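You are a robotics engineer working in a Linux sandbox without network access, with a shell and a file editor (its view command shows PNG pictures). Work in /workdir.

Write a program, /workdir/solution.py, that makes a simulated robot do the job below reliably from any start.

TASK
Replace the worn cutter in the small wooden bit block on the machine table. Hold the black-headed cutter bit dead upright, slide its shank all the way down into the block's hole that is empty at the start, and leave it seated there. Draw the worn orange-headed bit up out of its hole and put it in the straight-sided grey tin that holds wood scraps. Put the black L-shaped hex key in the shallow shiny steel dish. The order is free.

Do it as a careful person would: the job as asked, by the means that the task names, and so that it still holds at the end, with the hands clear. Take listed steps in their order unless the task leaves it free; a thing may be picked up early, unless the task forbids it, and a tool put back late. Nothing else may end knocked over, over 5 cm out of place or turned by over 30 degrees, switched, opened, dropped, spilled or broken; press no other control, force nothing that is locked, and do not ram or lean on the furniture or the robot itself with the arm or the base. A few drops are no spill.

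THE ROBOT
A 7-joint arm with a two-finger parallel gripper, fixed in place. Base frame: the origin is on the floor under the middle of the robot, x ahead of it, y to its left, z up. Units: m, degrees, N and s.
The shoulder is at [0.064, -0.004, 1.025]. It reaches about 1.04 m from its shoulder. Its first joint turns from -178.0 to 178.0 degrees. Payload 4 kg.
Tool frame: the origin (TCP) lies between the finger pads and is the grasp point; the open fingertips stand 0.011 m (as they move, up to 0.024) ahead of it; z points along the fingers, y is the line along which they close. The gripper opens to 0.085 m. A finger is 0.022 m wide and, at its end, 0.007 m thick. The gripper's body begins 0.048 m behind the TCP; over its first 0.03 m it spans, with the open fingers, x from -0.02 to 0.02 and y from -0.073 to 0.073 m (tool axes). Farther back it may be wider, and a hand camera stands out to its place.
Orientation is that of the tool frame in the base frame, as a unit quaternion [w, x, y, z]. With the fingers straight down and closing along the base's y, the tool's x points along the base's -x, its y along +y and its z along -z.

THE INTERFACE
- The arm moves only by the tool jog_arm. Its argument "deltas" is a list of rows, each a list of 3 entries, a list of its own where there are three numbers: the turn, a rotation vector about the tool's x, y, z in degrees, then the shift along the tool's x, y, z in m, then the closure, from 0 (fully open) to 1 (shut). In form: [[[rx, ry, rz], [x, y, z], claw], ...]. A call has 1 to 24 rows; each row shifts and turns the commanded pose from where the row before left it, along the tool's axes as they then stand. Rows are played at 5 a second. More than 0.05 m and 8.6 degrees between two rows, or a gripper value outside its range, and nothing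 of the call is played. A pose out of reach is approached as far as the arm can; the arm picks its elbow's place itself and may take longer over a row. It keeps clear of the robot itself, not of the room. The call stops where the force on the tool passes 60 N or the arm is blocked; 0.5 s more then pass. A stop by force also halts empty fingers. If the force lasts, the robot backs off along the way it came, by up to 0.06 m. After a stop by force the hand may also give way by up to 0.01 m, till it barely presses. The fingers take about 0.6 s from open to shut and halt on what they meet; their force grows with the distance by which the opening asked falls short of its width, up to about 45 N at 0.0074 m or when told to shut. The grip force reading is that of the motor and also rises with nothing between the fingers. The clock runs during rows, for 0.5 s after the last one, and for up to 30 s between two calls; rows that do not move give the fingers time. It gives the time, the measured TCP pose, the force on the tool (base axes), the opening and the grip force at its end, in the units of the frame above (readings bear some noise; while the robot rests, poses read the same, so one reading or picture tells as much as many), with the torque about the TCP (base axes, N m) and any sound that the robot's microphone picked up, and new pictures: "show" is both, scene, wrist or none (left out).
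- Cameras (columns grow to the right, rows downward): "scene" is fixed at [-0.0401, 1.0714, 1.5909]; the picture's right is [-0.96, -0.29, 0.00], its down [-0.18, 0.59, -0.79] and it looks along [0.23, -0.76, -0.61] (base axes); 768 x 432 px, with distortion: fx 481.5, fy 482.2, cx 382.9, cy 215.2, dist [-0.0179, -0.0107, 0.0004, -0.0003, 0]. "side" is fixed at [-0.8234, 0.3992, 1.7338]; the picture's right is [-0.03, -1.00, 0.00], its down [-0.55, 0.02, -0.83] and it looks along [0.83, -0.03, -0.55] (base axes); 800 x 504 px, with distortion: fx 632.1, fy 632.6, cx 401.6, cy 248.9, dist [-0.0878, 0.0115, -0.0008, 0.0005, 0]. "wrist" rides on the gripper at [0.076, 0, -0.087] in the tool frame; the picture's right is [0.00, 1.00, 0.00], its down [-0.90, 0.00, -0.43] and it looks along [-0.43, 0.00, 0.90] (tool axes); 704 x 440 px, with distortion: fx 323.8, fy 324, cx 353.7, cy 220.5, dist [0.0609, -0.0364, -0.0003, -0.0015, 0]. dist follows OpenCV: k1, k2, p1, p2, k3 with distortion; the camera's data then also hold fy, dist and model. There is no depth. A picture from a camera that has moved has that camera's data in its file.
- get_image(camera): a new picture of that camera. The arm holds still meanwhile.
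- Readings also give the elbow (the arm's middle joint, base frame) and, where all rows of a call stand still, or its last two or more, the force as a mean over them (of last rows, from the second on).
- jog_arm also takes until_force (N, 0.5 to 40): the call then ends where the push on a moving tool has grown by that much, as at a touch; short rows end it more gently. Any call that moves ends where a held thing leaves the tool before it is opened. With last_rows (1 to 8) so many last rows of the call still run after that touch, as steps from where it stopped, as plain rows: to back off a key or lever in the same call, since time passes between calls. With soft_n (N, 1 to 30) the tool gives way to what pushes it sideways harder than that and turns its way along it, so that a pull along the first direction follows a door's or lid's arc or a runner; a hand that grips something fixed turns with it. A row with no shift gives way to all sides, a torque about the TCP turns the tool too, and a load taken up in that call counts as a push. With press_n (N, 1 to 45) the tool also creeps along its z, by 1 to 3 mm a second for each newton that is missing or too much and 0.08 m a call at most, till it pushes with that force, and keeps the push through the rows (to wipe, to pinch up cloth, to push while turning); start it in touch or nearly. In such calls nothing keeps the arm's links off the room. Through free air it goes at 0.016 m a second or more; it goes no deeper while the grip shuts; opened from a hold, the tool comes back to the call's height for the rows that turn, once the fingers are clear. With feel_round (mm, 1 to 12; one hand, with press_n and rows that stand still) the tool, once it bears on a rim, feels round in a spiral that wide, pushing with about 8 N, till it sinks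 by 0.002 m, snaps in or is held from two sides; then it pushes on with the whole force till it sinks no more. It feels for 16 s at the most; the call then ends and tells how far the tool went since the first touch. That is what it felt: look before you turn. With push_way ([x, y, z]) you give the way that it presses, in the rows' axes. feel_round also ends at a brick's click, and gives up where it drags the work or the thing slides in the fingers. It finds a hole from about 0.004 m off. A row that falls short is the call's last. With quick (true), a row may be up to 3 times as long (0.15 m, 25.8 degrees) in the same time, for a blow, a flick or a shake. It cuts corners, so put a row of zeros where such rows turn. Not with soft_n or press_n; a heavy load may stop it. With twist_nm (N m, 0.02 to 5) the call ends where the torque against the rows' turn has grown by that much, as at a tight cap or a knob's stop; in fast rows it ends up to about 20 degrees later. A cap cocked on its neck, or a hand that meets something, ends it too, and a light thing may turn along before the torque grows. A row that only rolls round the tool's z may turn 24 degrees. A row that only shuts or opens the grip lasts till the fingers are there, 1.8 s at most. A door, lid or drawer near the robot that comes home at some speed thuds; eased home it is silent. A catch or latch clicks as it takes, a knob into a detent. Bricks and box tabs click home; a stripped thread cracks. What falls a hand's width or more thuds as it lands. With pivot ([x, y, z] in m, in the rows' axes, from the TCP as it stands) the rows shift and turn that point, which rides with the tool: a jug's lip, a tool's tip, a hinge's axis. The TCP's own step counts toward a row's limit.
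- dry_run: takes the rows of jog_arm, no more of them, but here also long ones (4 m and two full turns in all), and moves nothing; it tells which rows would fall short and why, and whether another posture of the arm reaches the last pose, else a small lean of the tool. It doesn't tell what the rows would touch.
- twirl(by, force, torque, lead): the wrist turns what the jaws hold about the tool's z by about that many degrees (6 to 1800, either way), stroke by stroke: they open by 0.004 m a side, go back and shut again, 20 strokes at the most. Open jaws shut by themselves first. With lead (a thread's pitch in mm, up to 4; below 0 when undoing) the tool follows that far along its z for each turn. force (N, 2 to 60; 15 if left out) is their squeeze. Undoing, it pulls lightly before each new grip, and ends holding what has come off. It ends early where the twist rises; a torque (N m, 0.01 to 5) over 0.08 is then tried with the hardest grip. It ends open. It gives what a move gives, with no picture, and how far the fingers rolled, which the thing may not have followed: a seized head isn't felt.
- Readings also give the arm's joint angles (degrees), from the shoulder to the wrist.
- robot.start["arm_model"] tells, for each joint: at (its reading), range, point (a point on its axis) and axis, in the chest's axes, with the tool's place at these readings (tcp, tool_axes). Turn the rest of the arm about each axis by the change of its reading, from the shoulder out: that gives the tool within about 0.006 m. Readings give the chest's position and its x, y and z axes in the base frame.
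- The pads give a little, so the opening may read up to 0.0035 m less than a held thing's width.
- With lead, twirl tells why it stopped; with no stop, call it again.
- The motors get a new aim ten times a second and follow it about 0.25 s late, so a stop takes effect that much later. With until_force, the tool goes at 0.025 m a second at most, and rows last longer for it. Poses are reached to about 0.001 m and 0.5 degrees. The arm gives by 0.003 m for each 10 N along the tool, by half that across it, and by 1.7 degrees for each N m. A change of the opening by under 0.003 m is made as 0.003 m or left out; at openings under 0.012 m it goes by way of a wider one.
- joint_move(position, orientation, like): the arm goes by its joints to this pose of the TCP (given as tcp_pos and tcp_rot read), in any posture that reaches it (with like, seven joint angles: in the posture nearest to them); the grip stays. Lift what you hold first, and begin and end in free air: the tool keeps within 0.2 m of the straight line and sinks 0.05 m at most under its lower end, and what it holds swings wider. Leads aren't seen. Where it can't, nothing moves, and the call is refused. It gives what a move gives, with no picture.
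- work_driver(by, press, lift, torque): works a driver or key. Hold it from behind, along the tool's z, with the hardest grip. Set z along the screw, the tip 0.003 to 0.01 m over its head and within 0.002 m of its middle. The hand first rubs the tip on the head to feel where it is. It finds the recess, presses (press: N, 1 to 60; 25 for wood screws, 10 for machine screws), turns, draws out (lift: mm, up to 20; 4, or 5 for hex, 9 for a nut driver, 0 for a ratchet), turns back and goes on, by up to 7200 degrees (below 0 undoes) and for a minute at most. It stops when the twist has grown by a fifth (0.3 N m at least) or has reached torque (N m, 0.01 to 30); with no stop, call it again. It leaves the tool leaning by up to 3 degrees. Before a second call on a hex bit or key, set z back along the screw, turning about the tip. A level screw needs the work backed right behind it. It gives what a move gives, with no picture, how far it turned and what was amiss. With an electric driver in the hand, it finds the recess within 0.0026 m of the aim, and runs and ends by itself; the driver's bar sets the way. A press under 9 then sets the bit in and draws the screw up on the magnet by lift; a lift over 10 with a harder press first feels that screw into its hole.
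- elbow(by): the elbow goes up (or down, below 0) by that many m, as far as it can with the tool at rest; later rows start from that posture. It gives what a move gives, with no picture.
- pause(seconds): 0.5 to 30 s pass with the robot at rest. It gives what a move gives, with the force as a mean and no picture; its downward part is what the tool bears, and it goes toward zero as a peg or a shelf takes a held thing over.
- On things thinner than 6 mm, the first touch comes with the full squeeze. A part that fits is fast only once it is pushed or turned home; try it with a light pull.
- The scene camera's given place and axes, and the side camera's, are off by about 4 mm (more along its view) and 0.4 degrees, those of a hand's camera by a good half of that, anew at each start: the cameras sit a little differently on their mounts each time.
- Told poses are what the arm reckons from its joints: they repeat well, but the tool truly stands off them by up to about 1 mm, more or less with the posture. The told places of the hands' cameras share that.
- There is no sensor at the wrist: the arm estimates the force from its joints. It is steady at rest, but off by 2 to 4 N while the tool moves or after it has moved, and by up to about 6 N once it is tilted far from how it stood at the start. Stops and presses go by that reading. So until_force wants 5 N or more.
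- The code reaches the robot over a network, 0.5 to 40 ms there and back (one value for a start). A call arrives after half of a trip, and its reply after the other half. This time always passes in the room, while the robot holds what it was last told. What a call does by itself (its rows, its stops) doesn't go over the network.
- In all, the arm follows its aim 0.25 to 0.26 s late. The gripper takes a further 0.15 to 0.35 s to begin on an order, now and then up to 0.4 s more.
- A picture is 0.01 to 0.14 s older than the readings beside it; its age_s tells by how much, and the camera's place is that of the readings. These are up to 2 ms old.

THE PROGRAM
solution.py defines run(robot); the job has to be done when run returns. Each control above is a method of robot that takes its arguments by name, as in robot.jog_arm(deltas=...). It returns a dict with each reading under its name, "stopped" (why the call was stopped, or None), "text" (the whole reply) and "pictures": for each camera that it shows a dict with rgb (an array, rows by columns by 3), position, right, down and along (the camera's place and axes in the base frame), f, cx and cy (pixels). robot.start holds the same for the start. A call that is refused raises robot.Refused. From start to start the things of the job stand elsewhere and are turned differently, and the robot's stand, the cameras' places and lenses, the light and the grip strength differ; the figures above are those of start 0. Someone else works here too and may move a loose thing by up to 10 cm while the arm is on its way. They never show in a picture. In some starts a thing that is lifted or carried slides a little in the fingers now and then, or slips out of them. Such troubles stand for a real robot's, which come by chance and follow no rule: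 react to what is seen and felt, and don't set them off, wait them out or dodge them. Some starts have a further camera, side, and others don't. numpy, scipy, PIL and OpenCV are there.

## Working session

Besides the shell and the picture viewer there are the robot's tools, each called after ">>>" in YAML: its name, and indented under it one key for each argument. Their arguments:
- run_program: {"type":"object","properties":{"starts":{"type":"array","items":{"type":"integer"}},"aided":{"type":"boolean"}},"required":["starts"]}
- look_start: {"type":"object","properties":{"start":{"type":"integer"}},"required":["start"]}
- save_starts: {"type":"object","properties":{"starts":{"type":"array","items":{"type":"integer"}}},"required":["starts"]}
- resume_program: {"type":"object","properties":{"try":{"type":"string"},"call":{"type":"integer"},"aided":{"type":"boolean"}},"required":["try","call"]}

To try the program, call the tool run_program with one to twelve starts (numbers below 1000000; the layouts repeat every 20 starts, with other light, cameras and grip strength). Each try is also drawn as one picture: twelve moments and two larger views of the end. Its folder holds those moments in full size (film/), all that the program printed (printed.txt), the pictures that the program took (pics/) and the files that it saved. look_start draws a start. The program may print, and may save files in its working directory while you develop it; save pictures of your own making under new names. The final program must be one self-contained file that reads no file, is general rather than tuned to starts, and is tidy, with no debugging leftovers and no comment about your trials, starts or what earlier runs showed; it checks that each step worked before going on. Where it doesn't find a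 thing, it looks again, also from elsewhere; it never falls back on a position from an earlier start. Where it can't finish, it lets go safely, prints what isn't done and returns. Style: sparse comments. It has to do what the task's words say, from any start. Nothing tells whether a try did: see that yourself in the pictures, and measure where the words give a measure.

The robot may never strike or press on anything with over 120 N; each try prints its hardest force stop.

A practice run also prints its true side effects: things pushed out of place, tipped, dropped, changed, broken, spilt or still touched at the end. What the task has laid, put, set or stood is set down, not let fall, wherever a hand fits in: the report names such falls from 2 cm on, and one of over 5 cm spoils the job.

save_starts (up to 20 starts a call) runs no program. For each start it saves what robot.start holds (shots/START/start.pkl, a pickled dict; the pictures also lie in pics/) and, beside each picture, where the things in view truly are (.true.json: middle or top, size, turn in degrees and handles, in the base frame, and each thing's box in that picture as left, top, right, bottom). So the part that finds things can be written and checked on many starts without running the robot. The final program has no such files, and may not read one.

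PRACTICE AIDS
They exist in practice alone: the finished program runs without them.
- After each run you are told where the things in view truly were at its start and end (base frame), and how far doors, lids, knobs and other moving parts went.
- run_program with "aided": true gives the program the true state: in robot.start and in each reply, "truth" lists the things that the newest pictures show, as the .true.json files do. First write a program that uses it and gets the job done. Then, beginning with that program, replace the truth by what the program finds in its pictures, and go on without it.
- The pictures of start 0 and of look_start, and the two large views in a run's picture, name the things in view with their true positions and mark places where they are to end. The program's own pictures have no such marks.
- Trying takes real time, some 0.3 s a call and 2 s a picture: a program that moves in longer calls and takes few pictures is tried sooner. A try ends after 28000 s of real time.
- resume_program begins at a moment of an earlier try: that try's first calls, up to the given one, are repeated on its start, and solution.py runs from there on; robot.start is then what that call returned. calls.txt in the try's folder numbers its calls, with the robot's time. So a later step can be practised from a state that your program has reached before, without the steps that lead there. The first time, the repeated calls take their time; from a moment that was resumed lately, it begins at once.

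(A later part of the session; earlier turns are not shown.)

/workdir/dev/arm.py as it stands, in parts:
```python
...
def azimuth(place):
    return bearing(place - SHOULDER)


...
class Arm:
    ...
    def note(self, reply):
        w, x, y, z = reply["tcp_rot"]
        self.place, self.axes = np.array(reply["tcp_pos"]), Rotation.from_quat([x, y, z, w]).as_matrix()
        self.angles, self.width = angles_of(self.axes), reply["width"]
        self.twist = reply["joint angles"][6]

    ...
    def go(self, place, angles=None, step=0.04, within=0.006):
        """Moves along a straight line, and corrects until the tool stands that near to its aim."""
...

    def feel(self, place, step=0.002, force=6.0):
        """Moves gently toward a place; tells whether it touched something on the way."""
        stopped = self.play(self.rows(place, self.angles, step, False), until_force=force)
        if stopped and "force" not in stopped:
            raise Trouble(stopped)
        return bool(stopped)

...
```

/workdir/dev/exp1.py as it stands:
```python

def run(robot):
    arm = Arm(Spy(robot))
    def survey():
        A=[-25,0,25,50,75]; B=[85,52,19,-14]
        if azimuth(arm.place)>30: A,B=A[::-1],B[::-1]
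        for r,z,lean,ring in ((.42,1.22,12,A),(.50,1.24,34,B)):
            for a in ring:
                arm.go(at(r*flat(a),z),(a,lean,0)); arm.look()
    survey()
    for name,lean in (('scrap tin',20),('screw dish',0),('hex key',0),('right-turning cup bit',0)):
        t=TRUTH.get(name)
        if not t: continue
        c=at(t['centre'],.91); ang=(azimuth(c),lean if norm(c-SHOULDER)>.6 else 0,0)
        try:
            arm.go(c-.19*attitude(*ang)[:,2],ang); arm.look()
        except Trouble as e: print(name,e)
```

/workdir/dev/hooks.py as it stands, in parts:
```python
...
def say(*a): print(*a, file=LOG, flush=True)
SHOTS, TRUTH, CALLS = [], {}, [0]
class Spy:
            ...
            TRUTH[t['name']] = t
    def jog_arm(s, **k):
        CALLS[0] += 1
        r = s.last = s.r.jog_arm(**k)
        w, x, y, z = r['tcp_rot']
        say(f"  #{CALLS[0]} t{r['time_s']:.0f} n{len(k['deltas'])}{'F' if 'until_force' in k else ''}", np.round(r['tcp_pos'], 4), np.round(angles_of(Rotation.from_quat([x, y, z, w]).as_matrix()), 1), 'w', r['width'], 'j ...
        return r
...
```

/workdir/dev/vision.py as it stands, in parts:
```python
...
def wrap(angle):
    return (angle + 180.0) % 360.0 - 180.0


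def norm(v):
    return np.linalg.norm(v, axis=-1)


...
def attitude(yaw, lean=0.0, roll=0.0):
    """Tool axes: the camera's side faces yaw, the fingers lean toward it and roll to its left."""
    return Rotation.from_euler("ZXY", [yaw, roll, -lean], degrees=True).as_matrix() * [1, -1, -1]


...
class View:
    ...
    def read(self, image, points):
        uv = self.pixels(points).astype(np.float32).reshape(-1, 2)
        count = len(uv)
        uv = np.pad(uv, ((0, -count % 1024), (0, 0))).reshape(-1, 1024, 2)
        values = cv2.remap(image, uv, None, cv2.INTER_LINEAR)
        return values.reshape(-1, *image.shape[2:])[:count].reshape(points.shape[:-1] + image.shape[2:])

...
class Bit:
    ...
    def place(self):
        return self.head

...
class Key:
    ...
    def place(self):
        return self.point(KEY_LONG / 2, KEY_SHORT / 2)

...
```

>>> run_program:
  starts: [0,1,2,3,4,5,6,7,8,9]
  aided: true

```text
start 0: the program crashed; ended at 34 s after 20 calls; force stops 0; side effects: none; picture: runs/008_start0/film.png
truly, at the start (base frame, m): right-turning cup bit middle [0.343, 0.423, 0.927], turned 2.0 degrees; right hole of the bit block top [0.231, 0.504, 0.906], turned -45.0 degrees; left-turning cup bit middle [0.174, 0.561, 0.933], turned -45.0 degrees; scrap tin middle [0.05, 0.647, 0.935], turned -64.0 degrees; hex key middle [0.481, 0.405, 0.902], turned 149.0 degrees; screw dish middle [0.46, 0.209, 0.918], turned 104.0 degrees; bit block middle [0.203, 0.533, 0.916], turned -45.0 degrees; hinge arm middle [0.595, 0.39, 0.94], turned to -0.0 degrees (shut 0.0, open 100.0); cup hinge middle [0.608, 0.403, 0.91], turned -43.0 degrees; hinge arm middle [0.654, 0.332, 0.94], turned to -0.0 degrees (shut 0.0, open 100.0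)
truly, at the end (base frame, m): right-turning cup bit middle [0.343, 0.423, 0.927], turned 2.0 degrees; right hole of the bit block top [0.231, 0.504, 0.906], turned -45.0 degrees; left-turning cup bit middle [0.174, 0.561, 0.933], turned -45.0 degrees; scrap tin middle [0.05, 0.647, 0.935], turned -64.0 degrees; hex key middle [0.481, 0.405, 0.902], turned 149.0 degrees; screw dish middle [0.46, 0.209, 0.918], turned 104.0 degrees; bit block middle [0.203, 0.533, 0.916], turned -45.0 degrees; scrap block middle [0.057, 0.624, 0.91], turned -144.0 degrees; scrap block middle [0.05, 0.647, 0.91], turned -152.0 degrees; scrap block middle [0.043, 0.67, 0.91], turned -160.0 degrees
truly, parts that move: hinge arm turns from 0 (shut) to 100 (open) degrees: -0 at the start, -0 to -0 on the way, -0 at the end; hinge arm turns from 0 (shut) to 100 (open) degrees: -0 at the start, -0 to -0 on the way, -0 at the end; hinge arm turns from 0 (shut) to 100 (open) degrees: -0 at the start, -0 to -0 on the way, -0 at the end; drill head slides from 0 (shut) to 192 (open) mm: -0 at the start, -0 to -0 on the way, -0 at the end; drill bit turns from 0 (shut) to 360 (open) degrees: 0 at the start, 0 to 0 on the way, 0 at the end; hinge arm turns from 0 (shut) to 100 (open) degrees: -0 at the start, -0 to -0 on the way, -0 at the end; hinge arm turns from 0 (shut) to 100 (open) degrees: -0 at the start, -0 to -0 on the way, -0 at the end
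Traceback (most recent call last):
  File "solution.py", line 640, in run
    survey()
    ~~~~~~^^
  File "solution.py", line 639, in survey
    arm.go(at(r*flat(a),z),(a,lean,0)); arm.look()
    ~~~~~~^^^^^^^^^^^^^^^^^^^^^^^^^^^^
  File "solution.py", line 569, in go
    raise Trouble("a pose is out of reach")
<run_path>.Trouble: a pose is out of reach

start 1: the program crashed; ended at 34 s after 20 calls; force stops 0; side effects: none; picture: runs/008_start1/film.png
truly, at the start (base frame, m): right-turning cup bit middle [0.394, 0.314, 0.927], turned 127.0 degrees; right hole of the bit block top [0.288, 0.447, 0.906], turned -45.0 degrees; left-turning cup bit middle [0.232, 0.504, 0.933], turned -45.0 degrees; scrap tin middle [0.061, 0.689, 0.935], turned -74.0 degrees; hex key middle [0.449, 0.384, 0.902], turned 165.0 degrees; screw dish middle [0.495, 0.174, 0.918], turned -41.0 degrees; bit block middle [0.26, 0.475, 0.916], turned -45.0 degrees
truly, at the end (base frame, m): right-turning cup bit middle [0.394, 0.314, 0.927], turned 127.0 degrees; right hole of the bit block top [0.288, 0.447, 0.906], turned -45.0 degrees; left-turning cup bit middle [0.232, 0.504, 0.933], turned -45.0 degrees; scrap tin middle [0.061, 0.689, 0.935], turned -74.0 degrees; hex key middle [0.449, 0.384, 0.902], turned 165.0 degrees; screw dish middle [0.495, 0.174, 0.918], turned -41.0 degrees; bit block middle [0.26, 0.475, 0.916], turned -45.0 degrees; scrap block middle [0.063, 0.665, 0.91], turned -154.0 degrees; scrap block middle [0.061, 0.689, 0.91], turned -162.0 degrees; scrap block middle [0.058, 0.713, 0.91], turned -170.0 degrees
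truly, parts that move: hinge arm turns from 0 (shut) to 100 (open) degrees: -0 at the start, -0 to -0 on the way, -0 at the end; hinge arm turns from 0 (shut) to 100 (open) degrees: -0 at the start, -0 to -0 on the way, -0 at the end; drill head slides from 0 (shut) to 192 (open) mm: -0 at the start, -0 to -0 on the way, -0 at the end; drill bit turns from 0 (shut) to 360 (open) degrees: 0 at the start, 0 to 0 on the way, 0 at the end; third depth wheel turns from 0 (shut) to 180 (open) degrees: 180 at the start, 180 to 180 on the way, 180 at the end; hinge arm turns from 0 (shut) to 100 (open) degrees: -0 at the start, -0 to -0 on the way, -0 at the end
Traceback (most recent call last):
  File "solution.py", line 640, in run
    survey()
    ~~~~~~^^
  File "solution.py", line 639, in survey
    arm.go(at(r*flat(a),z),(a,lean,0)); arm.look()
    ~~~~~~^^^^^^^^^^^^^^^^^^^^^^^^^^^^
  File "solution.py", line 569, in go
    raise Trouble("a pose is out of reach")
<run_path>.Trouble: a pose is out of reach

start 2: the program ran to its end; ended at 40 s after 26 calls; force stops 0; side effects: none; picture: runs/008_start2/film.png
truly, at the start (base frame, m): right-turning cup bit middle [0.448, 0.237, 0.927], turned 127.0 degrees; right hole of the bit block top [0.52, 0.225, 0.906], turned -90.0 degrees; left-turning cup bit middle [0.52, 0.305, 0.933], turned -90.0 degrees; scrap tin middle [0.511, 0.624, 0.935], turned -28.0 degrees; hex key middle [0.638, -0.042, 0.902], turned 89.0 degrees; screw dish middle [0.489, -0.109, 0.918], turned 10.0 degrees; hinge arm middle [0.697, -0.114, 0.94], turned to -0.0 degrees (shut 0.0, open 100.0); hinge arm middle [0.697, -0.196, 0.94], turned to -0.0 degrees (shut 0.0, open 100.0)
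truly, at the end (base frame, m): right-turning cup bit middle [0.448, 0.237, 0.927], turned 127.0 degrees; right hole of the bit block top [0.52, 0.225, 0.906], turned -90.0 degrees; left-turning cup bit middle [0.52, 0.305, 0.933], turned -90.0 degrees; scrap tin middle [0.511, 0.624, 0.935], turned -28.0 degrees; hex key middle [0.638, -0.042, 0.902], turned 89.0 degrees; screw dish middle [0.489, -0.109, 0.918], turned 10.0 degrees; bit block middle [0.52, 0.265, 0.916], turned -90.0 degrees; bored door panel middle [0.79, 0.15, 0.909], turned -89.0 degrees; scrap block middle [0.531, 0.609, 0.91], turned -108.0 degrees; scrap block middle [0.511, 0.624, 0.91], turned -116.0 degrees; scrap block middle [0.492, 0.639, 0.91], turned -124.0 degrees
truly, parts that move: hinge arm turns from 0 (shut) to 100 (open) degrees: -0 at the start, -0 to -0 on the way, -0 at the end; hinge arm turns from 0 (shut) to 100 (open) degrees: -0 at the start, -0 to -0 on the way, -0 at the end; drill head slides from 0 (shut) to 192 (open) mm: -0 at the start, -0 to -0 on the way, -0 at the end; hinge arm turns from 0 (shut) to 100 (open) degrees: -0 at the start, -0 to -0 on the way, -0 at the end; hinge arm turns from 0 (shut) to 100 (open) degrees: -0 at the start, -0 to -0 on the way, -0 at the end; hinge arm turns from 0 (shut) to 100 (open) degrees: -0 at the start, -0 to -0 on the way, -0 at the end

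start 3: the program ran to its end; ended at 39 s after 27 calls; force stops 0; side effects: none; picture: runs/008_start3/film.png
truly, at the start (base frame, m): right-turning cup bit middle [0.361, 0.116, 0.927], turned -165.0 degrees; right hole of the bit block top [0.366, 0.21, 0.906], turned -90.0 degrees; left-turning cup bit middle [0.366, 0.29, 0.933], turned -90.0 degrees; scrap tin middle [0.433, 0.557, 0.935], turned 174.0 degrees; hex key middle [0.445, 0.032, 0.902], turned -122.0 degrees; screw dish middle [0.393, -0.263, 0.918], turned 12.0 degrees; bit block middle [0.366, 0.25, 0.916], turned -90.0 degrees; bored door panel middle [0.636, 0.135, 0.909], turned -89.0 degrees
truly, at the end (base frame, m): right-turning cup bit middle [0.361, 0.116, 0.927], turned -165.0 degrees; right hole of the bit block top [0.366, 0.21, 0.906], turned -90.0 degrees; left-turning cup bit middle [0.366, 0.29, 0.933], turned -90.0 degrees; scrap tin middle [0.433, 0.557, 0.935], turned 174.0 degrees; hex key middle [0.445, 0.032, 0.902], turned -122.0 degrees; screw dish middle [0.393, -0.263, 0.918], turned 12.0 degrees; bit block middle [0.366, 0.25, 0.916], turned -90.0 degrees; bored door panel middle [0.636, 0.135, 0.909], turned -89.0 degrees; hinge arm middle [0.543, -0.129, 0.94], turned to -0.0 degrees (shut 0.0, open 100.0); cup hinge middle [0.561, -0.128, 0.91], turned -88.0 degrees; hinge arm middle [0.621, -0.129, 0.94], turned to -0.0 degrees (shut 0.0, open 100.0); hinge arm middle [0.543, -0.211, 0.94], turned to -0.0 degrees (shut 0.0, open 100.0); cup hinge middle [0.639, -0.128, 0.91], turned -86.0 degrees; cup hinge middle [0.561, -0.212, 0.91], turned -93.0 degrees; hinge arm middle [0.699, -0.128, 0.94], turned to -0.0 degrees (shut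 0.0, open 100.0); hinge arm middle [0.621, -0.212, 0.94], turned to -0.0 degrees (shut 0.0, open 100.0)
truly, parts that move: hinge arm turns from 0 (shut) to 100 (open) degrees: -0 at the start, -0 to -0 on the way, -0 at the end; hinge arm turns from 0 (shut) to 100 (open) degrees: -0 at the start, -0 to -0 on the way, -0 at the end; hinge arm turns from 0 (shut) to 100 (open) degrees: -0 at the start, -0 to -0 on the way, -0 at the end; hinge arm turns from 0 (shut) to 100 (open) degrees: -0 at the start, -0 to -0 on the way, -0 at the end; hinge arm turns from 0 (shut) to 100 (open) degrees: -0 at the start, -0 to -0 on the way, -0 at the end; hinge arm turns from 0 (shut) to 100 (open) degrees: -0 at the start, -0 to -0 on the way, -0 at the end; hinge arm turns from 0 (shut) to 100 (open) degrees: -0 at the start, -0 to -0 on the way, -0 at the end; mains switch turns from 0 (shut) to 90 (open) degrees: 90 at the start, 90 to 90 on the way, 90 at the end

start 4: the program ran to its end; ended at 39 s after 27 calls; force stops 0; side effects: none; picture: runs/008_start4/film.png
truly, at the start (base frame, m): right-turning cup bit middle [0.461, -0.011, 0.927], turned -20.0 degrees; right hole of the bit block top [0.47, 0.167, 0.906], turned -90.0 degrees; left-turning cup bit middle [0.47, 0.247, 0.933], turned -90.0 degrees; scrap tin middle [0.41, 0.369, 0.935], turned 165.0 degrees; hex key middle [0.462, 0.071, 0.902], turned 37.0 degrees; screw dish middle [0.44, -0.209, 0.918], turned -168.0 degrees; bit block middle [0.47, 0.207, 0.916], turned -90.0 degrees; scrap block middle [0.432, 0.359, 0.91], turned 69.0 degrees; scrap block middle [0.41, 0.369, 0.91], turned 77.0 degrees; scrap block middle [0.388, 0.379, 0.91], turned 85.0 degrees
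truly, at the end (base frame, m): right-turning cup bit middle [0.461, -0.011, 0.927], turned -20.0 degrees; right hole of the bit block top [0.47, 0.167, 0.906], turned -90.0 degrees; left-turning cup bit middle [0.47, 0.247, 0.933], turned -90.0 degrees; scrap tin middle [0.41, 0.369, 0.935], turned 165.0 degrees; hex key middle [0.462, 0.071, 0.902], turned 37.0 degrees; screw dish middle [0.44, -0.209, 0.918], turned -168.0 degrees; bit block middle [0.47, 0.207, 0.916], turned -90.0 degrees; hinge arm middle [0.647, -0.172, 0.94], turned to -0.0 degrees (shut 0.0, open 100.0); cup hinge middle [0.665, -0.171, 0.91], turned -88.0 degrees; hinge arm middle [0.647, -0.254, 0.94], turned to -0.0 degrees (shut 0.0, open 100.0); hinge arm middle [0.725, -0.172, 0.94], turned to -0.0 degrees (shut 0.0, open 100.0); bored door panel middle [0.74, 0.092, 0.909], turned -89.0 degrees; cup hinge middle [0.665, -0.255, 0.91], turned -93.0 degrees; cup hinge middle [0.743, -0.171, 0.91], turned -86.0 degrees; hinge arm middle [0.725, -0.255, 0.94], turned to -0.0 degrees (shut 0.0, open 100.0); hinge tray middle [0.755, -0.213, 0.914], turned -90.0 degrees
truly, parts that move: hinge arm turns from 0 (shut) to 100 (open) degrees: -0 at the start, -0 to -0 on the way, -0 at the end; hinge arm turns from 0 (shut) to 100 (open) degrees: -0 at the start, -0 to -0 on the way, -0 at the end; hinge arm turns from 0 (shut) to 100 (open) degrees: -0 at the start, -0 to -0 on the way, -0 at the end; drill head slides from 0 (shut) to 192 (open) mm: -0 at the start, -0 to -0 on the way, -0 at the end; mains switch turns from 0 (shut) to 90 (open) degrees: 90 at the start, 90 to 90 on the way, 90 at the end; emergency stop button slides from 0 (shut) to 12 (open) mm: 0 at the start, 0 to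 0 on the way, 0 at the end; air valve lever turns from 0 (shut) to 90 (open) degrees: 90 at the start, 90 to 90 on the way, 90 at the end; hinge arm turns from 0 (shut) to 100 (open) degrees: -0 at the start, -0 to -0 on the way, -0 at the end

start 5: the program crashed; ended at 30 s after 20 calls; force stops 0; side effects: none; picture: runs/008_start5/film.png
truly, at the start (base frame, m): right-turning cup bit middle [0.507, 0.176, 0.927], turned -56.0 degrees; right hole of the bit block top [0.422, 0.31, 0.906], turned -90.0 degrees; left-turning cup bit middle [0.422, 0.39, 0.933], turned -90.0 degrees; scrap tin middle [0.395, 0.529, 0.935], turned 81.0 degrees; hex key middle [0.387, 0.175, 0.902], turned 65.0 degrees; screw dish middle [0.448, -0.149, 0.918], turned -7.0 degrees; bit block middle [0.422, 0.35, 0.916], turned -90.0 degrees; scrap block middle [0.387, 0.506, 0.91], turned -15.0 degrees; scrap block middle [0.395, 0.529, 0.91], turned -7.0 degrees; scrap block middle [0.403, 0.552, 0.91], turned 1.0 degrees
truly, at the end (base frame, m): right-turning cup bit middle [0.507, 0.176, 0.927], turned -56.0 degrees; right hole of the bit block top [0.422, 0.31, 0.906], turned -90.0 degrees; left-turning cup bit middle [0.422, 0.39, 0.933], turned -90.0 degrees; scrap tin middle [0.395, 0.529, 0.935], turned 81.0 degrees; hex key middle [0.387, 0.175, 0.902], turned 65.0 degrees; screw dish middle [0.448, -0.149, 0.918], turned -7.0 degrees; scrap block middle [0.387, 0.506, 0.91], turned -15.0 degrees
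truly, parts that move: hinge arm turns from 0 (shut) to 100 (open) degrees: -0 at the start, -0 to -0 on the way, -0 at the end; hinge arm turns from 0 (shut) to 100 (open) degrees: -0 at the start, -0 to -0 on the way, -0 at the end; hinge arm turns from 0 (shut) to 100 (open) degrees: -0 at the start, -0 to -0 on the way, -0 at the end; hinge arm turns from 0 (shut) to 100 (open) degrees: -0 at the start, -0 to -0 on the way, -0 at the end; hinge arm turns from 0 (shut) to 100 (open) degrees: -0 at the start, -0 to -0 on the way, -0 at the end; hinge arm turns from 0 (shut) to 100 (open) degrees: -0 at the start, -0 to -0 on the way, -0 at the end; drill head slides from 0 (shut) to 192 (open) mm: -0 at the start, -0 to -0 on the way, -0 at the end; hinge arm turns from 0 (shut) to 100 (open) degrees: -0 at the start, -0 to -0 on the way, -0 at the end
Traceback (most recent call last):
  File "solution.py", line 640, in run
    survey()
    ~~~~~~^^
  File "solution.py", line 639, in survey
    arm.go(at(r*flat(a),z),(a,lean,0)); arm.look()
    ~~~~~~^^^^^^^^^^^^^^^^^^^^^^^^^^^^
  File "solution.py", line 569, in go
    raise Trouble("a pose is out of reach")
<run_path>.Trouble: a pose is out of reach

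start 6: the program crashed; ended at 20 s after 13 calls; force stops 0; side effects: none; picture: runs/008_start6/film.png
truly, at the start (base frame, m): right-turning cup bit middle [0.422, 0.028, 0.927], turned 146.0 degrees; right hole of the bit block top [0.42, 0.156, 0.906], turned -90.0 degrees; left-turning cup bit middle [0.42, 0.236, 0.933], turned -90.0 degrees; scrap tin middle [0.369, 0.44, 0.935], turned -139.0 degrees; hex key middle [0.365, 0.002, 0.902], turned 94.0 degrees; screw dish middle [0.407, -0.215, 0.918], turned -117.0 degrees; bit block middle [0.42, 0.196, 0.916], turned -90.0 degrees; hinge arm middle [0.597, -0.183, 0.94], turned to -0.0 degrees (shut 0.0, open 100.0); bored door panel middle [0.69, 0.081, 0.909], turned -89.0 degrees; cup hinge middle [0.615, -0.182, 0.91], turned -88.0 degrees; hinge arm middle [0.675, -0.183, 0.94], turned to -0.0 degrees (shut 0.0, open 100.0); hinge arm middle [0.597, -0.265, 0.94], turned to -0.0 degrees (shut 0.0, open 100.0)
truly, at the end (base frame, m): right-turning cup bit middle [0.422, 0.028, 0.927], turned 146.0 degrees; right hole of the bit block top [0.42, 0.156, 0.906], turned -90.0 degrees; left-turning cup bit middle [0.42, 0.236, 0.933], turned -90.0 degrees; scrap tin middle [0.369, 0.44, 0.935], turned -139.0 degrees; hex key middle [0.365, 0.002, 0.902], turned 94.0 degrees; screw dish middle [0.407, -0.215, 0.918], turned -117.0 degrees; scrap block middle [0.348, 0.427, 0.91], turned 141.0 degrees; scrap block middle [0.369, 0.44, 0.91], turned 133.0 degrees; scrap block middle [0.39, 0.453, 0.91], turned 125.0 degrees
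truly, parts that move: hinge arm turns from 0 (shut) to 100 (open) degrees: -0 at the start, -0 to -0 on the way, -0 at the end; hinge arm turns from 0 (shut) to 100 (open) degrees: -0 at the start, -0 to -0 on the way, -0 at the end; hinge arm turns from 0 (shut) to 100 (open) degrees: -0 at the start, -0 to -0 on the way, -0 at the end; hinge arm turns from 0 (shut) to 100 (open) degrees: -0 at the start, -0 to -0 on the way, -0 at the end; drill head slides from 0 (shut) to 192 (open) mm: -0 at the start, -0 to -0 on the way, -0 at the end; drill bit turns from 0 (shut) to 360 (open) degrees: 0 at the start, 0 to 0 on the way, 0 at the end; air valve lever turns from 0 (shut) to 90 (open) degrees: 90 at the start, 90 to 90 on the way, 90 at the end
Traceback (most recent call last):
  File "solution.py", line 640, in run
    survey()
    ~~~~~~^^
  File "solution.py", line 639, in survey
    arm.go(at(r*flat(a),z),(a,lean,0)); arm.look()
    ~~~~~~^^^^^^^^^^^^^^^^^^^^^^^^^^^^
  File "solution.py", line 569, in go
    raise Trouble("a pose is out of reach")
<run_path>.Trouble: a pose is out of reach

start 7: the program crashed; ended at 30 s after 20 calls; force stops 0; side effects: none; picture: runs/008_start7/film.png
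truly, at the start (base frame, m): right-turning cup bit middle [0.334, 0.27, 0.927], turned -138.0 degrees; right hole of the bit block top [0.232, 0.433, 0.906], turned -45.0 degrees; left-turning cup bit middle [0.175, 0.489, 0.933], turned -45.0 degrees; scrap tin middle [0.124, 0.596, 0.935], turned -53.0 degrees; hex key middle [0.339, 0.39, 0.902], turned -77.0 degrees; screw dish middle [0.498, 0.13, 0.918], turned -145.0 degrees; bit block middle [0.204, 0.461, 0.916], turned -45.0 degrees; scrap block middle [0.135, 0.574, 0.91], turned -133.0 degrees; scrap block middle [0.124, 0.596, 0.91], turned -141.0 degrees; scrap block middle [0.113, 0.618, 0.91], turned -149.0 degrees
truly, at the end (base frame, m): right-turning cup bit middle [0.334, 0.27, 0.927], turned -138.0 degrees; right hole of the bit block top [0.232, 0.433, 0.906], turned -45.0 degrees; left-turning cup bit middle [0.175, 0.489, 0.933], turned -45.0 degrees; scrap tin middle [0.124, 0.596, 0.935], turned -53.0 degrees; hex key middle [0.339, 0.39, 0.902], turned -77.0 degrees; screw dish middle [0.498, 0.13, 0.918], turned -145.0 degrees; scrap block middle [0.135, 0.574, 0.91], turned -133.0 degrees; bit block middle [0.204, 0.461, 0.916], turned -45.0 degrees; scrap block middle [0.124, 0.596, 0.91], turned -141.0 degrees; scrap block middle [0.113, 0.618, 0.91], turned -149.0 degrees
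truly, parts that move: hinge arm turns from 0 (shut) to 100 (open) degrees: -0 at the start, -0 to -0 on the way, -0 at the end; hinge arm turns from 0 (shut) to 100 (open) degrees: -0 at the start, -0 to -0 on the way, -0 at the end; hinge arm turns from 0 (shut) to 100 (open) degrees: -0 at the start, -0 to -0 on the way, -0 at the end; hinge arm turns from 0 (shut) to 100 (open) degrees: -0 at the start, -0 to -0 on the way, -0 at the end; drill head slides from 0 (shut) to 192 (open) mm: -0 at the start, -0 to -0 on the way, -0 at the end; drill bit turns from 0 (shut) to 360 (open) degrees: 0 at the start, 0 to 0 on the way, 0 at the end; hinge arm turns from 0 (shut) to 100 (open) degrees: -0 at the start, -0 to -0 on the way, -0 at the end; air valve lever turns from 0 (shut) to 90 (open) degrees: 90 at the start, 90 to 90 on the way, 90 at the end
Traceback (most recent call last):
  File "solution.py", line 640, in run
    survey()
    ~~~~~~^^
  File "solution.py", line 639, in survey
    arm.go(at(r*flat(a),z),(a,lean,0)); arm.look()
    ~~~~~~^^^^^^^^^^^^^^^^^^^^^^^^^^^^
  File "solution.py", line 569, in go
    raise Trouble("a pose is out of reach")
<run_path>.Trouble: a pose is out of reach

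start 8: the program ran to its end; ended at 43 s after 28 calls; force stops 0; side effects: none; picture: runs/008_start8/film.png
truly, at the start (base frame, m): right-turning cup bit middle [0.389, 0.448, 0.927], turned 30.0 degrees; right hole of the bit block top [0.199, 0.496, 0.906], turned -45.0 degrees; left-turning cup bit middle [0.143, 0.553, 0.933], turned -45.0 degrees; scrap tin middle [0.088, 0.668, 0.935], turned -59.0 degrees; hex key middle [0.322, 0.408, 0.902], turned -49.0 degrees; screw dish middle [0.518, 0.241, 0.918], turned 108.0 degrees; hinge arm middle [0.564, 0.382, 0.94], turned to -0.0 degrees (shut 0.0, open 100.0); hinge arm middle [0.622, 0.324, 0.94], turned to -0.0 degrees (shut 0.0, open 100.0); cup hinge middle [0.576, 0.395, 0.91], turned -43.0 degrees; cup hinge middle [0.636, 0.336, 0.91], turned -48.0 degrees; hinge arm middle [0.619, 0.437, 0.94], turned to -0.0 degrees (shut 0.0, open 100.0); hinge arm middle [0.678, 0.378, 0.94], turned to -0.0 degrees (shut 0.0, open 100.0); cup hinge middle [0.631, 0.451, 0.91], turned -41.0 degrees
truly, at the end (base frame, m): right-turning cup bit middle [0.389, 0.448, 0.927], turned 30.0 degrees; right hole of the bit block top [0.199, 0.496, 0.906], turned -45.0 degrees; left-turning cup bit middle [0.143, 0.553, 0.933], turned -45.0 degrees; scrap tin middle [0.088, 0.668, 0.935], turned -59.0 degrees; hex key middle [0.322, 0.408, 0.902], turned -49.0 degrees; screw dish middle [0.518, 0.241, 0.918], turned 108.0 degrees; hinge arm middle [0.564, 0.382, 0.94], turned to -0.0 degrees (shut 0.0, open 100.0); cup hinge middle [0.576, 0.395, 0.91], turned -43.0 degrees; bored door panel middle [0.443, 0.634, 0.909], turned -44.0 degrees; hinge arm middle [0.619, 0.437, 0.94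], turned to -0.0 degrees (shut 0.0, open 100.0); bit block middle [0.171, 0.525, 0.916], turned -45.0 degrees; cup hinge middle [0.631, 0.451, 0.91], turned -41.0 degrees; hinge arm middle [0.622, 0.324, 0.94], turned to -0.0 degrees (shut 0.0, open 100.0); hinge arm middle [0.673, 0.493, 0.94], turned to -0.0 degrees (shut 0.0, open 100.0); cup hinge middle [0.636, 0.336, 0.91], turned -48.0 degrees; hinge arm middle [0.678, 0.378, 0.94], turned to -0.0 degrees (shut 0.0, open 100.0)
truly, parts that move: hinge arm turns from 0 (shut) to 100 (open) degrees: -0 at the start, -0 to -0 on the way, -0 at the end; hinge arm turns from 0 (shut) to 100 (open) degrees: -0 at the start, -0 to -0 on the way, -0 at the end; hinge arm turns from 0 (shut) to 100 (open) degrees: -0 at the start, -0 to -0 on the way, -0 at the end; hinge arm turns from 0 (shut) to 100 (open) degrees: -0 at the start, -0 to -0 on the way, -0 at the end; drill head slides from 0 (shut) to 192 (open) mm: -0 at the start, -0 to -0 on the way, -0 at the end; hinge arm turns from 0 (shut) to 100 (open) degrees: -0 at the start, -0 to -0 on the way, -0 at the end; hinge arm turns from 0 (shut) to 100 (open) degrees: -0 at the start, -0 to -0 on the way, -0 at the end

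start 9: the program crashed; ended at 29 s after 20 calls; force stops 0; side effects: none; picture: runs/008_start9/film.png
truly, at the start (base frame, m): right-turning cup bit middle [0.204, 0.316, 0.927], turned 68.0 degrees; right hole of the bit block top [0.224, 0.441, 0.906], turned -45.0 degrees; left-turning cup bit middle [0.167, 0.497, 0.933], turned -45.0 degrees; scrap tin middle [0.001, 0.651, 0.935], turned -110.0 degrees; hex key middle [0.441, 0.323, 0.902], turned 22.0 degrees; screw dish middle [0.511, 0.132, 0.918], turned 112.0 degrees; scrap block middle [-0.011, 0.629, 0.91], turned 170.0 degrees; bit block middle [0.196, 0.469, 0.916], turned -45.0 degrees; scrap block middle [0.001, 0.651, 0.91], turned 162.0 degrees; scrap block middle [0.013, 0.672, 0.91], turned 154.0 degrees
truly, at the end (base frame, m): right-turning cup bit middle [0.204, 0.316, 0.927], turned 68.0 degrees; right hole of the bit block top [0.224, 0.441, 0.906], turned -45.0 degrees; left-turning cup bit middle [0.167, 0.497, 0.933], turned -45.0 degrees; scrap tin middle [0.001, 0.651, 0.935], turned -110.0 degrees; hex key middle [0.441, 0.323, 0.902], turned 22.0 degrees; screw dish middle [0.511, 0.132, 0.918], turned 112.0 degrees; bit block middle [0.196, 0.469, 0.916], turned -45.0 degrees; scrap block middle [-0.011, 0.629, 0.91], turned 170.0 degrees; scrap block middle [0.001, 0.651, 0.91], turned 162.0 degrees; scrap block middle [0.013, 0.672, 0.91], turned 154.0 degrees
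truly, parts that move: hinge arm turns from 0 (shut) to 100 (open) degrees: -0 at the start, -0 to -0 on the way, -0 at the end; hinge arm turns from 0 (shut) to 100 (open) degrees: -0 at the start, -0 to -0 on the way, -0 at the end; hinge arm turns from 0 (shut) to 100 (open) degrees: -0 at the start, -0 to -0 on the way, -0 at the end; hinge arm turns from 0 (shut) to 100 (open) degrees: -0 at the start, -0 to -0 on the way, -0 at the end; drill head slides from 0 (shut) to 192 (open) mm: -0 at the start, -0 to -0 on the way, -0 at the end; drill bit turns from 0 (shut) to 360 (open) degrees: 0 at the start, 0 to 0 on the way, 0 at the end; hinge arm turns from 0 (shut) to 100 (open) degrees: -0 at the start, -0 to -0 on the way, -0 at the end; air valve lever turns from 0 (shut) to 90 (open) degrees: 90 at the start, 90 to 90 on the way, 90 at the end
Traceback (most recent call last):
  File "solution.py", line 640, in run
    survey()
    ~~~~~~^^
  File "solution.py", line 639, in survey
    arm.go(at(r*flat(a),z),(a,lean,0)); arm.look()
    ~~~~~~^^^^^^^^^^^^^^^^^^^^^^^^^^^^
  File "solution.py", line 569, in go
    raise Trouble("a pose is out of reach")
<run_path>.Trouble: a pose is out of reach
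```

```bash
cd /workdir; for s in 0 5 6; do grep -v look runs/008_start$s/log.txt | tail -7 | cut -c1-150; echo; done; cat runs/008_start0/calls.txt | tail -3 | cut -c1-400; ls runs/008_start0
```

```text
  #11 t18 n7 [ 0.4855 -0.1209  1.2397] [-14.3  33.8  -0.5] w 0.0851 j [-40  -5 -20  85  -5  66   6] F [-1.8, 0.5, -1.5]  
  #13 t21 n11 [0.4733 0.1628 1.2416] [19.1 34.1  0.2] w 0.0851 j [-22  -6 -38  84  -5  66   3] F [-2.4, 0.0, -0.4]  
  #15 t24 n11 [0.3081 0.3941 1.2399] [52.1 34.1 -0.1] w 0.0851 j [-11  -2 -67  82   0  65  -5] F [-1.7, 0.7, 0.0]  
  #17 t30 n11 [0.1753 0.4463 1.2393] [68.3 33.9  0.1] w 0.0851 j [120  -5  37  84  12  67 -16] F [-1.2, -0.7, -0.8]  
  #18 t33 n7 [0.1074 0.4729 1.2402] [76.9 34.1 -0.2] w 0.0851 j [176 -12  72  83  26  70 -26] F [-1.1, 0.9, 1.3]  
  #19 t34 n5 [0.1079 0.4728 1.24  ] [76.9 34.  -0.1] w 0.0851 j [176 -12  72  83  26  70 -26] F [-1.1, 0.9, 1.1]  
  #20 t34 n5 [0.1079 0.4728 1.24  ] [76.9 34.  -0.1] w 0.0851 j [176 -12  72  83  26  70 -26] F [-1.2, 0.8, 1.0]  

  #11 t15 n7 [ 0.4858 -0.1207  1.2396] [-14.1  33.5  -0.2] w 0.0853 j [20 -7 31 86  6 66 -3] F [-1.5, -0.4, -2.0]  
  #13 t18 n11 [0.4721 0.1629 1.2397] [18.9 34.1 -0.1] w 0.0853 j [33 -6  8 86  4 66 -6] F [-2.6, -0.8, -1.5]  
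  #15 t21 n11 [0.3074 0.3933 1.2404] [52.2 34.2 -0.2] w 0.0853 j [ 48  -2 -13  83   5  66  -9] F [0.7, -1.7, 1.0]  
  #17 t28 n11 [0.0866 0.4818 1.2411] [79.8 34.2  0.1] w 0.0853 j [167  -5  71  82  14  67 -16] F [-0.2, -1.7, 1.9]  
  #18 t28 n5 [0.087  0.4817 1.241 ] [79.7 34.1  0. ] w 0.0853 j [167  -5  71  82  14  67 -16] F [-0.5, -1.8, 1.5]  
  #19 t29 n5 [0.087  0.4817 1.2411] [79.7 34.1  0. ] w 0.0853 j [167  -5  71  82  14  67 -16] F [-0.5, -1.8, 1.5]  
  #20 t30 n5 [0.087  0.4817 1.2411] [79.7 34.1  0. ] w 0.0853 j [167  -5  71  82  14  67 -16] F [-0.5, -1.9, 1.5]  

  #4 t9 n8 [ 0.4202 -0.0001  1.2193] [-0.  12.2 -0.2] w 0.0851 j [-73   0 -72  76   0  92   1] F [1.5, -0.4, 0.5]  
  #6 t11 n8 [0.3806 0.1781 1.2192] [25.  11.8 -0. ] w 0.0851 j [-76  -9 -89  74 -11  94  10] F [0.5, 0.7, 0.5]  
  #8 t14 n8 [0.2702 0.3219 1.2201] [50.  12.   0.1] w 0.0851 j [ -61  -10 -100   72  -12   94    8] F [1.5, -0.6, 0.3]  
  #10 t18 n8 [0.1323 0.393  1.2201] [71.5 12.  -0.4] w 0.0851 j [ -96   -4 -173   71    1   92   -5] F [1.4, 0.2, -0.6]  
  #11 t18 n2 [0.1318 0.3934 1.2203] [71.5 12.1 -0.2] w 0.0851 j [ -96   -4 -173   71    1   92   -5] F [1.5, 0.0, 0.2]  
  #12 t19 n2 [0.1318 0.3934 1.2201] [71.5 12.1 -0.2] w 0.0851 j [ -96   -4 -173   71    1   92   -5] F [1.5, -0.1, 0.2]  
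  #13 t20 n2 [0.1318 0.3934 1.2202] [71.5 12.1 -0.2] w 0.0851 j [ -96   -4 -173   71    1   92   -5] F [1.4, 0.0, 0.2]  

18 32.7 s jog_arm
19 33.5 s jog_arm
20 34.2 s jog_arm
calls.txt
film
film.png
log.pkl
log.txt
pics
printed.txt
solution.py
```

```bash
cd /workdir/dev
python3 - <<'E'
s=open('arm.py').read()
s=s.replace('''    def feel(self''','''    def swing(self, place, angles):
        """Travels through free air by the joints, ending with the elbow straight up."""
        x, y, z, w = Rotation.from_matrix(attitude(*angles)).as_quat()
        like = [azimuth(place), 15.0, 0.0, 80.0, 0.0, 80.0, float(wrap(angles[0] - azimuth(place)))]
        try:
            self.note(self.robot.joint_move(position=place.tolist(), orientation=[w, x, y, z], like=like))
        except self.robot.Refused:
            pass
        if norm(place - self.place) > 0.006:
            self.go(place, angles)

    def feel(self''')
open('arm.py','w').write(s)
s=open('hooks.py').read()
s=s.replace('''    def jog_arm(s, **k):
        CALLS[0] += 1
        r = s.last = s.r.jog_arm(**k)
''','''    def joint_move(s, **k):
        try: return s.jog_arm(call=s.r.joint_move, **k)
        except s.Refused as e:
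            say('  refused', e); raise
    def jog_arm(s, call=None, **k):
        CALLS[0] += 1
        r = s.last = (call or s.r.jog_arm)(**k)
''').replace("n{len(k['deltas'])}","{'J' if call else len(k['deltas'])}")
open('hooks.py','w').write(s)
E
sed -i 's/arm.go(/arm.swing(/' exp1.py
cat vision.py arm.py hooks.py exp1.py > ../solution.py
```

```text
(no output)
```

>>> run_program:
  starts: [0,6,10]
  aided: true

```text
start 0: the program crashed; ended at 35 s after 22 calls; force stops 0; side effects: none; picture: runs/009_start0/film.png
truly, at the start (base frame, m): right-turning cup bit middle [0.343, 0.423, 0.927], turned 2.0 degrees; right hole of the bit block top [0.231, 0.504, 0.906], turned -45.0 degrees; left-turning cup bit middle [0.174, 0.561, 0.933], turned -45.0 degrees; scrap tin middle [0.05, 0.647, 0.935], turned -64.0 degrees; hex key middle [0.481, 0.405, 0.902], turned 149.0 degrees; screw dish middle [0.46, 0.209, 0.918], turned 104.0 degrees; bit block middle [0.203, 0.533, 0.916], turned -45.0 degrees; hinge arm middle [0.595, 0.39, 0.94], turned to -0.0 degrees (shut 0.0, open 100.0); cup hinge middle [0.608, 0.403, 0.91], turned -43.0 degrees; hinge arm middle [0.654, 0.332, 0.94], turned to -0.0 degrees (shut 0.0, open 100.0)
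truly, at the end (base frame, m): right-turning cup bit middle [0.343, 0.423, 0.927], turned 2.0 degrees; right hole of the bit block top [0.231, 0.504, 0.906], turned -45.0 degrees; left-turning cup bit middle [0.174, 0.561, 0.933], turned -45.0 degrees; scrap tin middle [0.05, 0.647, 0.935], turned -64.0 degrees; hex key middle [0.481, 0.405, 0.902], turned 149.0 degrees; screw dish middle [0.46, 0.209, 0.918], turned 104.0 degrees; bit block middle [0.203, 0.533, 0.916], turned -45.0 degrees; scrap block middle [0.057, 0.624, 0.91], turned -144.0 degrees; scrap block middle [0.05, 0.647, 0.91], turned -152.0 degrees; scrap block middle [0.043, 0.67, 0.91], turned -160.0 degrees
truly, parts that move: hinge arm turns from 0 (shut) to 100 (open) degrees: -0 at the start, -0 to -0 on the way, -0 at the end; hinge arm turns from 0 (shut) to 100 (open) degrees: -0 at the start, -0 to -0 on the way, -0 at the end; hinge arm turns from 0 (shut) to 100 (open) degrees: -0 at the start, -0 to -0 on the way, -0 at the end; drill head slides from 0 (shut) to 192 (open) mm: -0 at the start, -0 to -0 on the way, -0 at the end; drill bit turns from 0 (shut) to 360 (open) degrees: 0 at the start, 0 to 0 on the way, 0 at the end; hinge arm turns from 0 (shut) to 100 (open) degrees: -0 at the start, -0 to -0 on the way, -0 at the end; hinge arm turns from 0 (shut) to 100 (open) degrees: -0 at the start, -0 to -0 on the way, -0 at the end
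Traceback (most recent call last):
  File "solution.py", line 655, in run
    survey()
    ~~~~~~^^
  File "solution.py", line 654, in survey
    arm.swing(at(r*flat(a),z),(a,lean,0)); arm.look()
    ~~~~~~~~~^^^^^^^^^^^^^^^^^^^^^^^^^^^^
  File "solution.py", line 580, in swing
    self.go(place, angles)
    ~~~~~~~^^^^^^^^^^^^^^^
  File "solution.py", line 569, in go
    raise Trouble("a pose is out of reach")
<run_path>.Trouble: a pose is out of reach

start 6: the program ran to its end; ended at 45 s after 27 calls; force stops 0; side effects: none; picture: runs/009_start6/film.png
truly, at the start (base frame, m): right-turning cup bit middle [0.422, 0.028, 0.927], turned 146.0 degrees; right hole of the bit block top [0.42, 0.156, 0.906], turned -90.0 degrees; left-turning cup bit middle [0.42, 0.236, 0.933], turned -90.0 degrees; scrap tin middle [0.369, 0.44, 0.935], turned -139.0 degrees; hex key middle [0.365, 0.002, 0.902], turned 94.0 degrees; screw dish middle [0.407, -0.215, 0.918], turned -117.0 degrees; bit block middle [0.42, 0.196, 0.916], turned -90.0 degrees; hinge arm middle [0.597, -0.183, 0.94], turned to -0.0 degrees (shut 0.0, open 100.0); bored door panel middle [0.69, 0.081, 0.909], turned -89.0 degrees; cup hinge middle [0.615, -0.182, 0.91], turned -88.0 degrees; hinge arm middle [0.675, -0.183, 0.94], turned to -0.0 degrees (shut 0.0, open 100.0); hinge arm middle [0.597, -0.265, 0.94], turned to -0.0 degrees (shut 0.0, open 100.0)
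truly, at the end (base frame, m): right-turning cup bit middle [0.422, 0.028, 0.927], turned 146.0 degrees; right hole of the bit block top [0.42, 0.156, 0.906], turned -90.0 degrees; left-turning cup bit middle [0.42, 0.236, 0.933], turned -90.0 degrees; scrap tin middle [0.369, 0.44, 0.935], turned -139.0 degrees; hex key middle [0.365, 0.002, 0.902], turned 94.0 degrees; screw dish middle [0.407, -0.215, 0.918], turned -117.0 degrees; bit block middle [0.42, 0.196, 0.916], turned -90.0 degrees; hinge arm middle [0.597, -0.183, 0.94], turned to -0.0 degrees (shut 0.0, open 100.0); bored door panel middle [0.69, 0.081, 0.909], turned -89.0 degrees; cup hinge middle [0.615, -0.182, 0.91], turned -88.0 degrees; hinge arm middle [0.675, -0.183, 0.94], turned to -0.0 degrees (shut 0.0, open 100.0); hinge arm middle [0.597, -0.265, 0.94], turned to -0.0 degrees (shut 0.0, open 100.0); cup hinge middle [0.693, -0.182, 0.91], turned -86.0 degrees; cup hinge middle [0.615, -0.266, 0.91], turned -93.0 degrees; air valve lever middle [0.837, 0.058, 1.12], turned to 90.0 degrees (shut 0.0, open 90.0); hinge arm middle [0.675, -0.266, 0.94], turned to -0.0 degrees (shut 0.0, open 100.0)
truly, parts that move: hinge arm turns from 0 (shut) to 100 (open) degrees: -0 at the start, -0 to -0 on the way, -0 at the end; hinge arm turns from 0 (shut) to 100 (open) degrees: -0 at the start, -0 to -0 on the way, -0 at the end; hinge arm turns from 0 (shut) to 100 (open) degrees: -0 at the start, -0 to -0 on the way, -0 at the end; hinge arm turns from 0 (shut) to 100 (open) degrees: -0 at the start, -0 to -0 on the way, -0 at the end; drill head slides from 0 (shut) to 192 (open) mm: -0 at the start, -0 to -0 on the way, -0 at the end; drill bit turns from 0 (shut) to 360 (open) degrees: 0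 at the start, 0 to 0 on the way, 0 at the end; air valve lever turns from 0 (shut) to 90 (open) degrees: 90 at the start, 90 to 90 on the way, 90 at the end; mains switch turns from 0 (shut) to 90 (open) degrees: 90 at the start, 90 to 90 on the way, 90 at the end

start 10: the program crashed; ended at 34 s after 21 calls; force stops 0; side effects: none; picture: runs/009_start10/film.png
truly, at the start (base frame, m): right-turning cup bit middle [0.268, 0.059, 0.927], turned -155.0 degrees; right hole of the bit block top [0.37, 0.209, 0.906], turned -90.0 degrees; left-turning cup bit middle [0.37, 0.289, 0.933], turned -90.0 degrees; scrap tin middle [0.413, 0.475, 0.935], turned -17.0 degrees; hex key middle [0.459, 0.152, 0.902], turned -111.0 degrees; screw dish middle [0.397, -0.157, 0.918], turned 57.0 degrees; bit block middle [0.37, 0.249, 0.916], turned -90.0 degrees; scrap block middle [0.435, 0.464, 0.91], turned -97.0 degrees; scrap block middle [0.413, 0.475, 0.91], turned -105.0 degrees; scrap block middle [0.391, 0.486, 0.91], turned -113.0 degrees; bored door panel middle [0.64, 0.134, 0.909], turned -89.0 degrees; emergency stop button middle [0.783, 0.23, 1.09], slid to 0.0 (shut 0.0, open 0.012); mains switch middle [0.8, 0.235, 1.175], turned to 90.0 degrees (shut 0.0, open 90.0); drill head switch middle [0.799, 0.305, 1.085], turned to 0.0 degrees (shut 0.0, open 90.0); door panel middle [0.644, 0.526, 0.963], turned -90.0 degrees; air valve lever middle [0.787, 0.108, 1.12], turned to 90.0 degrees (shut 0.0, open 90.0)
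truly, at the end (base frame, m): right-turning cup bit middle [0.268, 0.059, 0.927], turned -155.0 degrees; right hole of the bit block top [0.37, 0.209, 0.906], turned -90.0 degrees; left-turning cup bit middle [0.37, 0.289, 0.933], turned -90.0 degrees; scrap tin middle [0.413, 0.475, 0.935], turned -17.0 degrees; hex key middle [0.459, 0.152, 0.902], turned -111.0 degrees; screw dish middle [0.397, -0.157, 0.918], turned 57.0 degrees
truly, parts that move: emergency stop button slides from 0 (shut) to 12 (open) mm: 0 at the start, 0 to 0 on the way, 0 at the end; mains switch turns from 0 (shut) to 90 (open) degrees: 90 at the start, 90 to 90 on the way, 90 at the end; drill head switch turns from 0 (shut) to 90 (open) degrees: 0 at the start, 0 to 0 on the way, 0 at the end; air valve lever turns from 0 (shut) to 90 (open) degrees: 90 at the start, 90 to 90 on the way, 90 at the end; hinge arm turns from 0 (shut) to 100 (open) degrees: -0 at the start, -0 to -0 on the way, -0 at the end; hinge arm turns from 0 (shut) to 100 (open) degrees: -0 at the start, -0 to -0 on the way, -0 at the end; hinge arm turns from 0 (shut) to 100 (open) degrees: -0 at the start, -0 to -0 on the way, -0 at the end; hinge arm turns from 0 (shut) to 100 (open) degrees: -0 at the start, -0 to -0 on the way, -0 at the end
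Traceback (most recent call last):
  File "solution.py", line 655, in run
    survey()
    ~~~~~~^^
  File "solution.py", line 654, in survey
    arm.swing(at(r*flat(a),z),(a,lean,0)); arm.look()
    ~~~~~~~~~^^^^^^^^^^^^^^^^^^^^^^^^^^^^
  File "solution.py", line 580, in swing
    self.go(place, angles)
    ~~~~~~~^^^^^^^^^^^^^^^
  File "solution.py", line 569, in go
    raise Trouble("a pose is out of reach")
<run_path>.Trouble: a pose is out of reach
```

```bash
cd /workdir; for s in 6 10; do grep -v look runs/009_start$s/log.txt | cut -c1-150; echo; done
```

```text
  #1 t8 J [ 0.3807 -0.1783  1.22  ] [-25.   11.8   0.2] w 0.0851 j [-54   1 -24  75  -1  92   5] F [1.4, 1.6, 0.0]  
  #3 t10 J [0.4196 0.0006 1.2203] [-0.  12.  -0.3] w 0.0851 j [-38   0 -37  76   0  92   1] F [1.7, 0.0, 0.0]  
  #5 t14 J [0.3805 0.1773 1.2205] [25.1 11.7  0.1] w 0.0851 j [-20   2 -50  75   2  93  -5] F [1.4, -0.8, 0.0]  
  #7 t17 J [0.2698 0.3216 1.2198] [49.9 12.1 -0.1] w 0.0851 j [ 47   2 -11  73   2  92  -8] F [1.9, -0.1, -1.0]  
  #9 t20 J [0.1083 0.4052 1.2202] [74.9 12.1 -0.1] w 0.0851 j [ 83   6  -2  70   2  93 -10] F [1.5, 0.6, -0.2]  
  refused it found no way there; nothing moved
  #12 t24 7 [0.0438 0.4982 1.2402] [85.  33.7  0.2] w 0.0851 j [ 33  13 -80  76  28  71 -26] F [1.3, -0.2, -0.5]  
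  #14 t28 J [0.308  0.394  1.2404] [52.  33.9  0. ] w 0.0851 j [ 33  -2 -26  82   4  66  -8] F [0.7, 1.9, 0.3]  
  #16 t30 J [0.4726 0.1621 1.2403] [19.2 34.   0.3] w 0.0851 j [  9  -5 -12  85   0  66  -2] F [0.2, 2.2, 1.5]  
  #18 t32 J [ 0.4848 -0.1216  1.2402] [-14.2  33.7   0.2] w 0.0851 j [-26  -5  -7  85  -4  66   5] F [2.8, 1.4, 1.1]  
  #20 t37 J [0.3688 0.4404 1.1001] [55.   0.3  0.1] w 0.0851 j [ 64  32  20  53 -11  96   7] F [1.5, -0.1, -0.5]  
  #22 t42 J [ 0.4069 -0.2157  1.1004] [-31.6  -0.    0.1] w 0.0851 j [-31  13   1  81   0  86   1] F [1.2, 1.9, -0.4]  
  #24 t44 J [0.3647 0.0023 1.1001] [ 0.3 -0.1  0. ] w 0.0851 j [-13  -1 -13  97   0  84   0] F [1.0, -1.1, 0.3]  
  #26 t45 J [0.4218 0.0286 1.1   ] [4.2 0.  0.2] w 0.0851 j [-1  7 -6 89  1 84 -1] F [-0.7, 0.1, 0.6]  

  #1 t8 J [0.1086 0.4059 1.2202] [75.  12.  -0.1] w 0.0851 j [ 81   6  -4  70   3  93 -10] F [0.9, 0.0, 0.7]  
  #3 t11 J [0.2698 0.3214 1.2199] [49.8 12.   0.1] w 0.0851 j [52  2 -7 74  2 92 -8] F [0.4, 0.9, 1.6]  
  #5 t13 J [0.3806 0.1769 1.2199] [25.1 12.1  0.4] w 0.0851 j [36 -1  6 76  1 92 -4] F [-0.5, 0.7, 0.5]  
  #7 t16 J [ 0.4195 -0.0004  1.2203] [ 0.3 11.9  0.3] w 0.0851 j [-4 -1 -3 77 -1 92  1] F [1.0, 1.6, 0.3]  
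  #9 t18 J [ 0.3805 -0.1784  1.2202] [-24.8  12.3   0.2] w 0.0851 j [-18  -1  12  77  -1  92   5] F [0.3, 0.2, -0.3]  
  #11 t20 J [ 0.4852 -0.1203  1.2403] [-14.1  33.8  -0.2] w 0.0851 j [-24  -5  -6  85  -3  66   4] F [-1.0, -1.0, -0.6]  
  #13 t22 J [0.4728 0.1635 1.2398] [19.1 33.9 -0.3] w 0.0851 j [  0  -5 -20  85  -1  66  -1] F [0.7, -0.1, 1.0]  
  #15 t25 J [0.3072 0.3946 1.2398] [52.3 33.9  0.1] w 0.0851 j [ 36  -2 -23  82   4  66  -8] F [1.6, -0.9, 1.8]  
  refused it found no way there; nothing moved
  #18 t31 11 [0.0882 0.4815 1.2399] [79.1 34.  -0.1] w 0.0851 j [157  -3  63  82  11  66 -15] F [-0.8, 0.4, 0.2]  
  #19 t33 5 [0.072  0.4875 1.2397] [81.5 34.  -0.1] w 0.0851 j [175  -4  78  82  13  66 -16] F [-0.6, -0.2, 0.1]  
  #20 t33 2 [0.0722 0.4874 1.2395] [81.5 34.  -0.1] w 0.0851 j [175  -4  78  82  13  66 -16] F [-0.6, -0.2, 0.2]  
  #21 t34 2 [0.0723 0.4874 1.2396] [81.5 34.  -0.1] w 0.0851 j [175  -4  78  82  13  66 -16] F [-0.5, 0.0, 0.3]  
```

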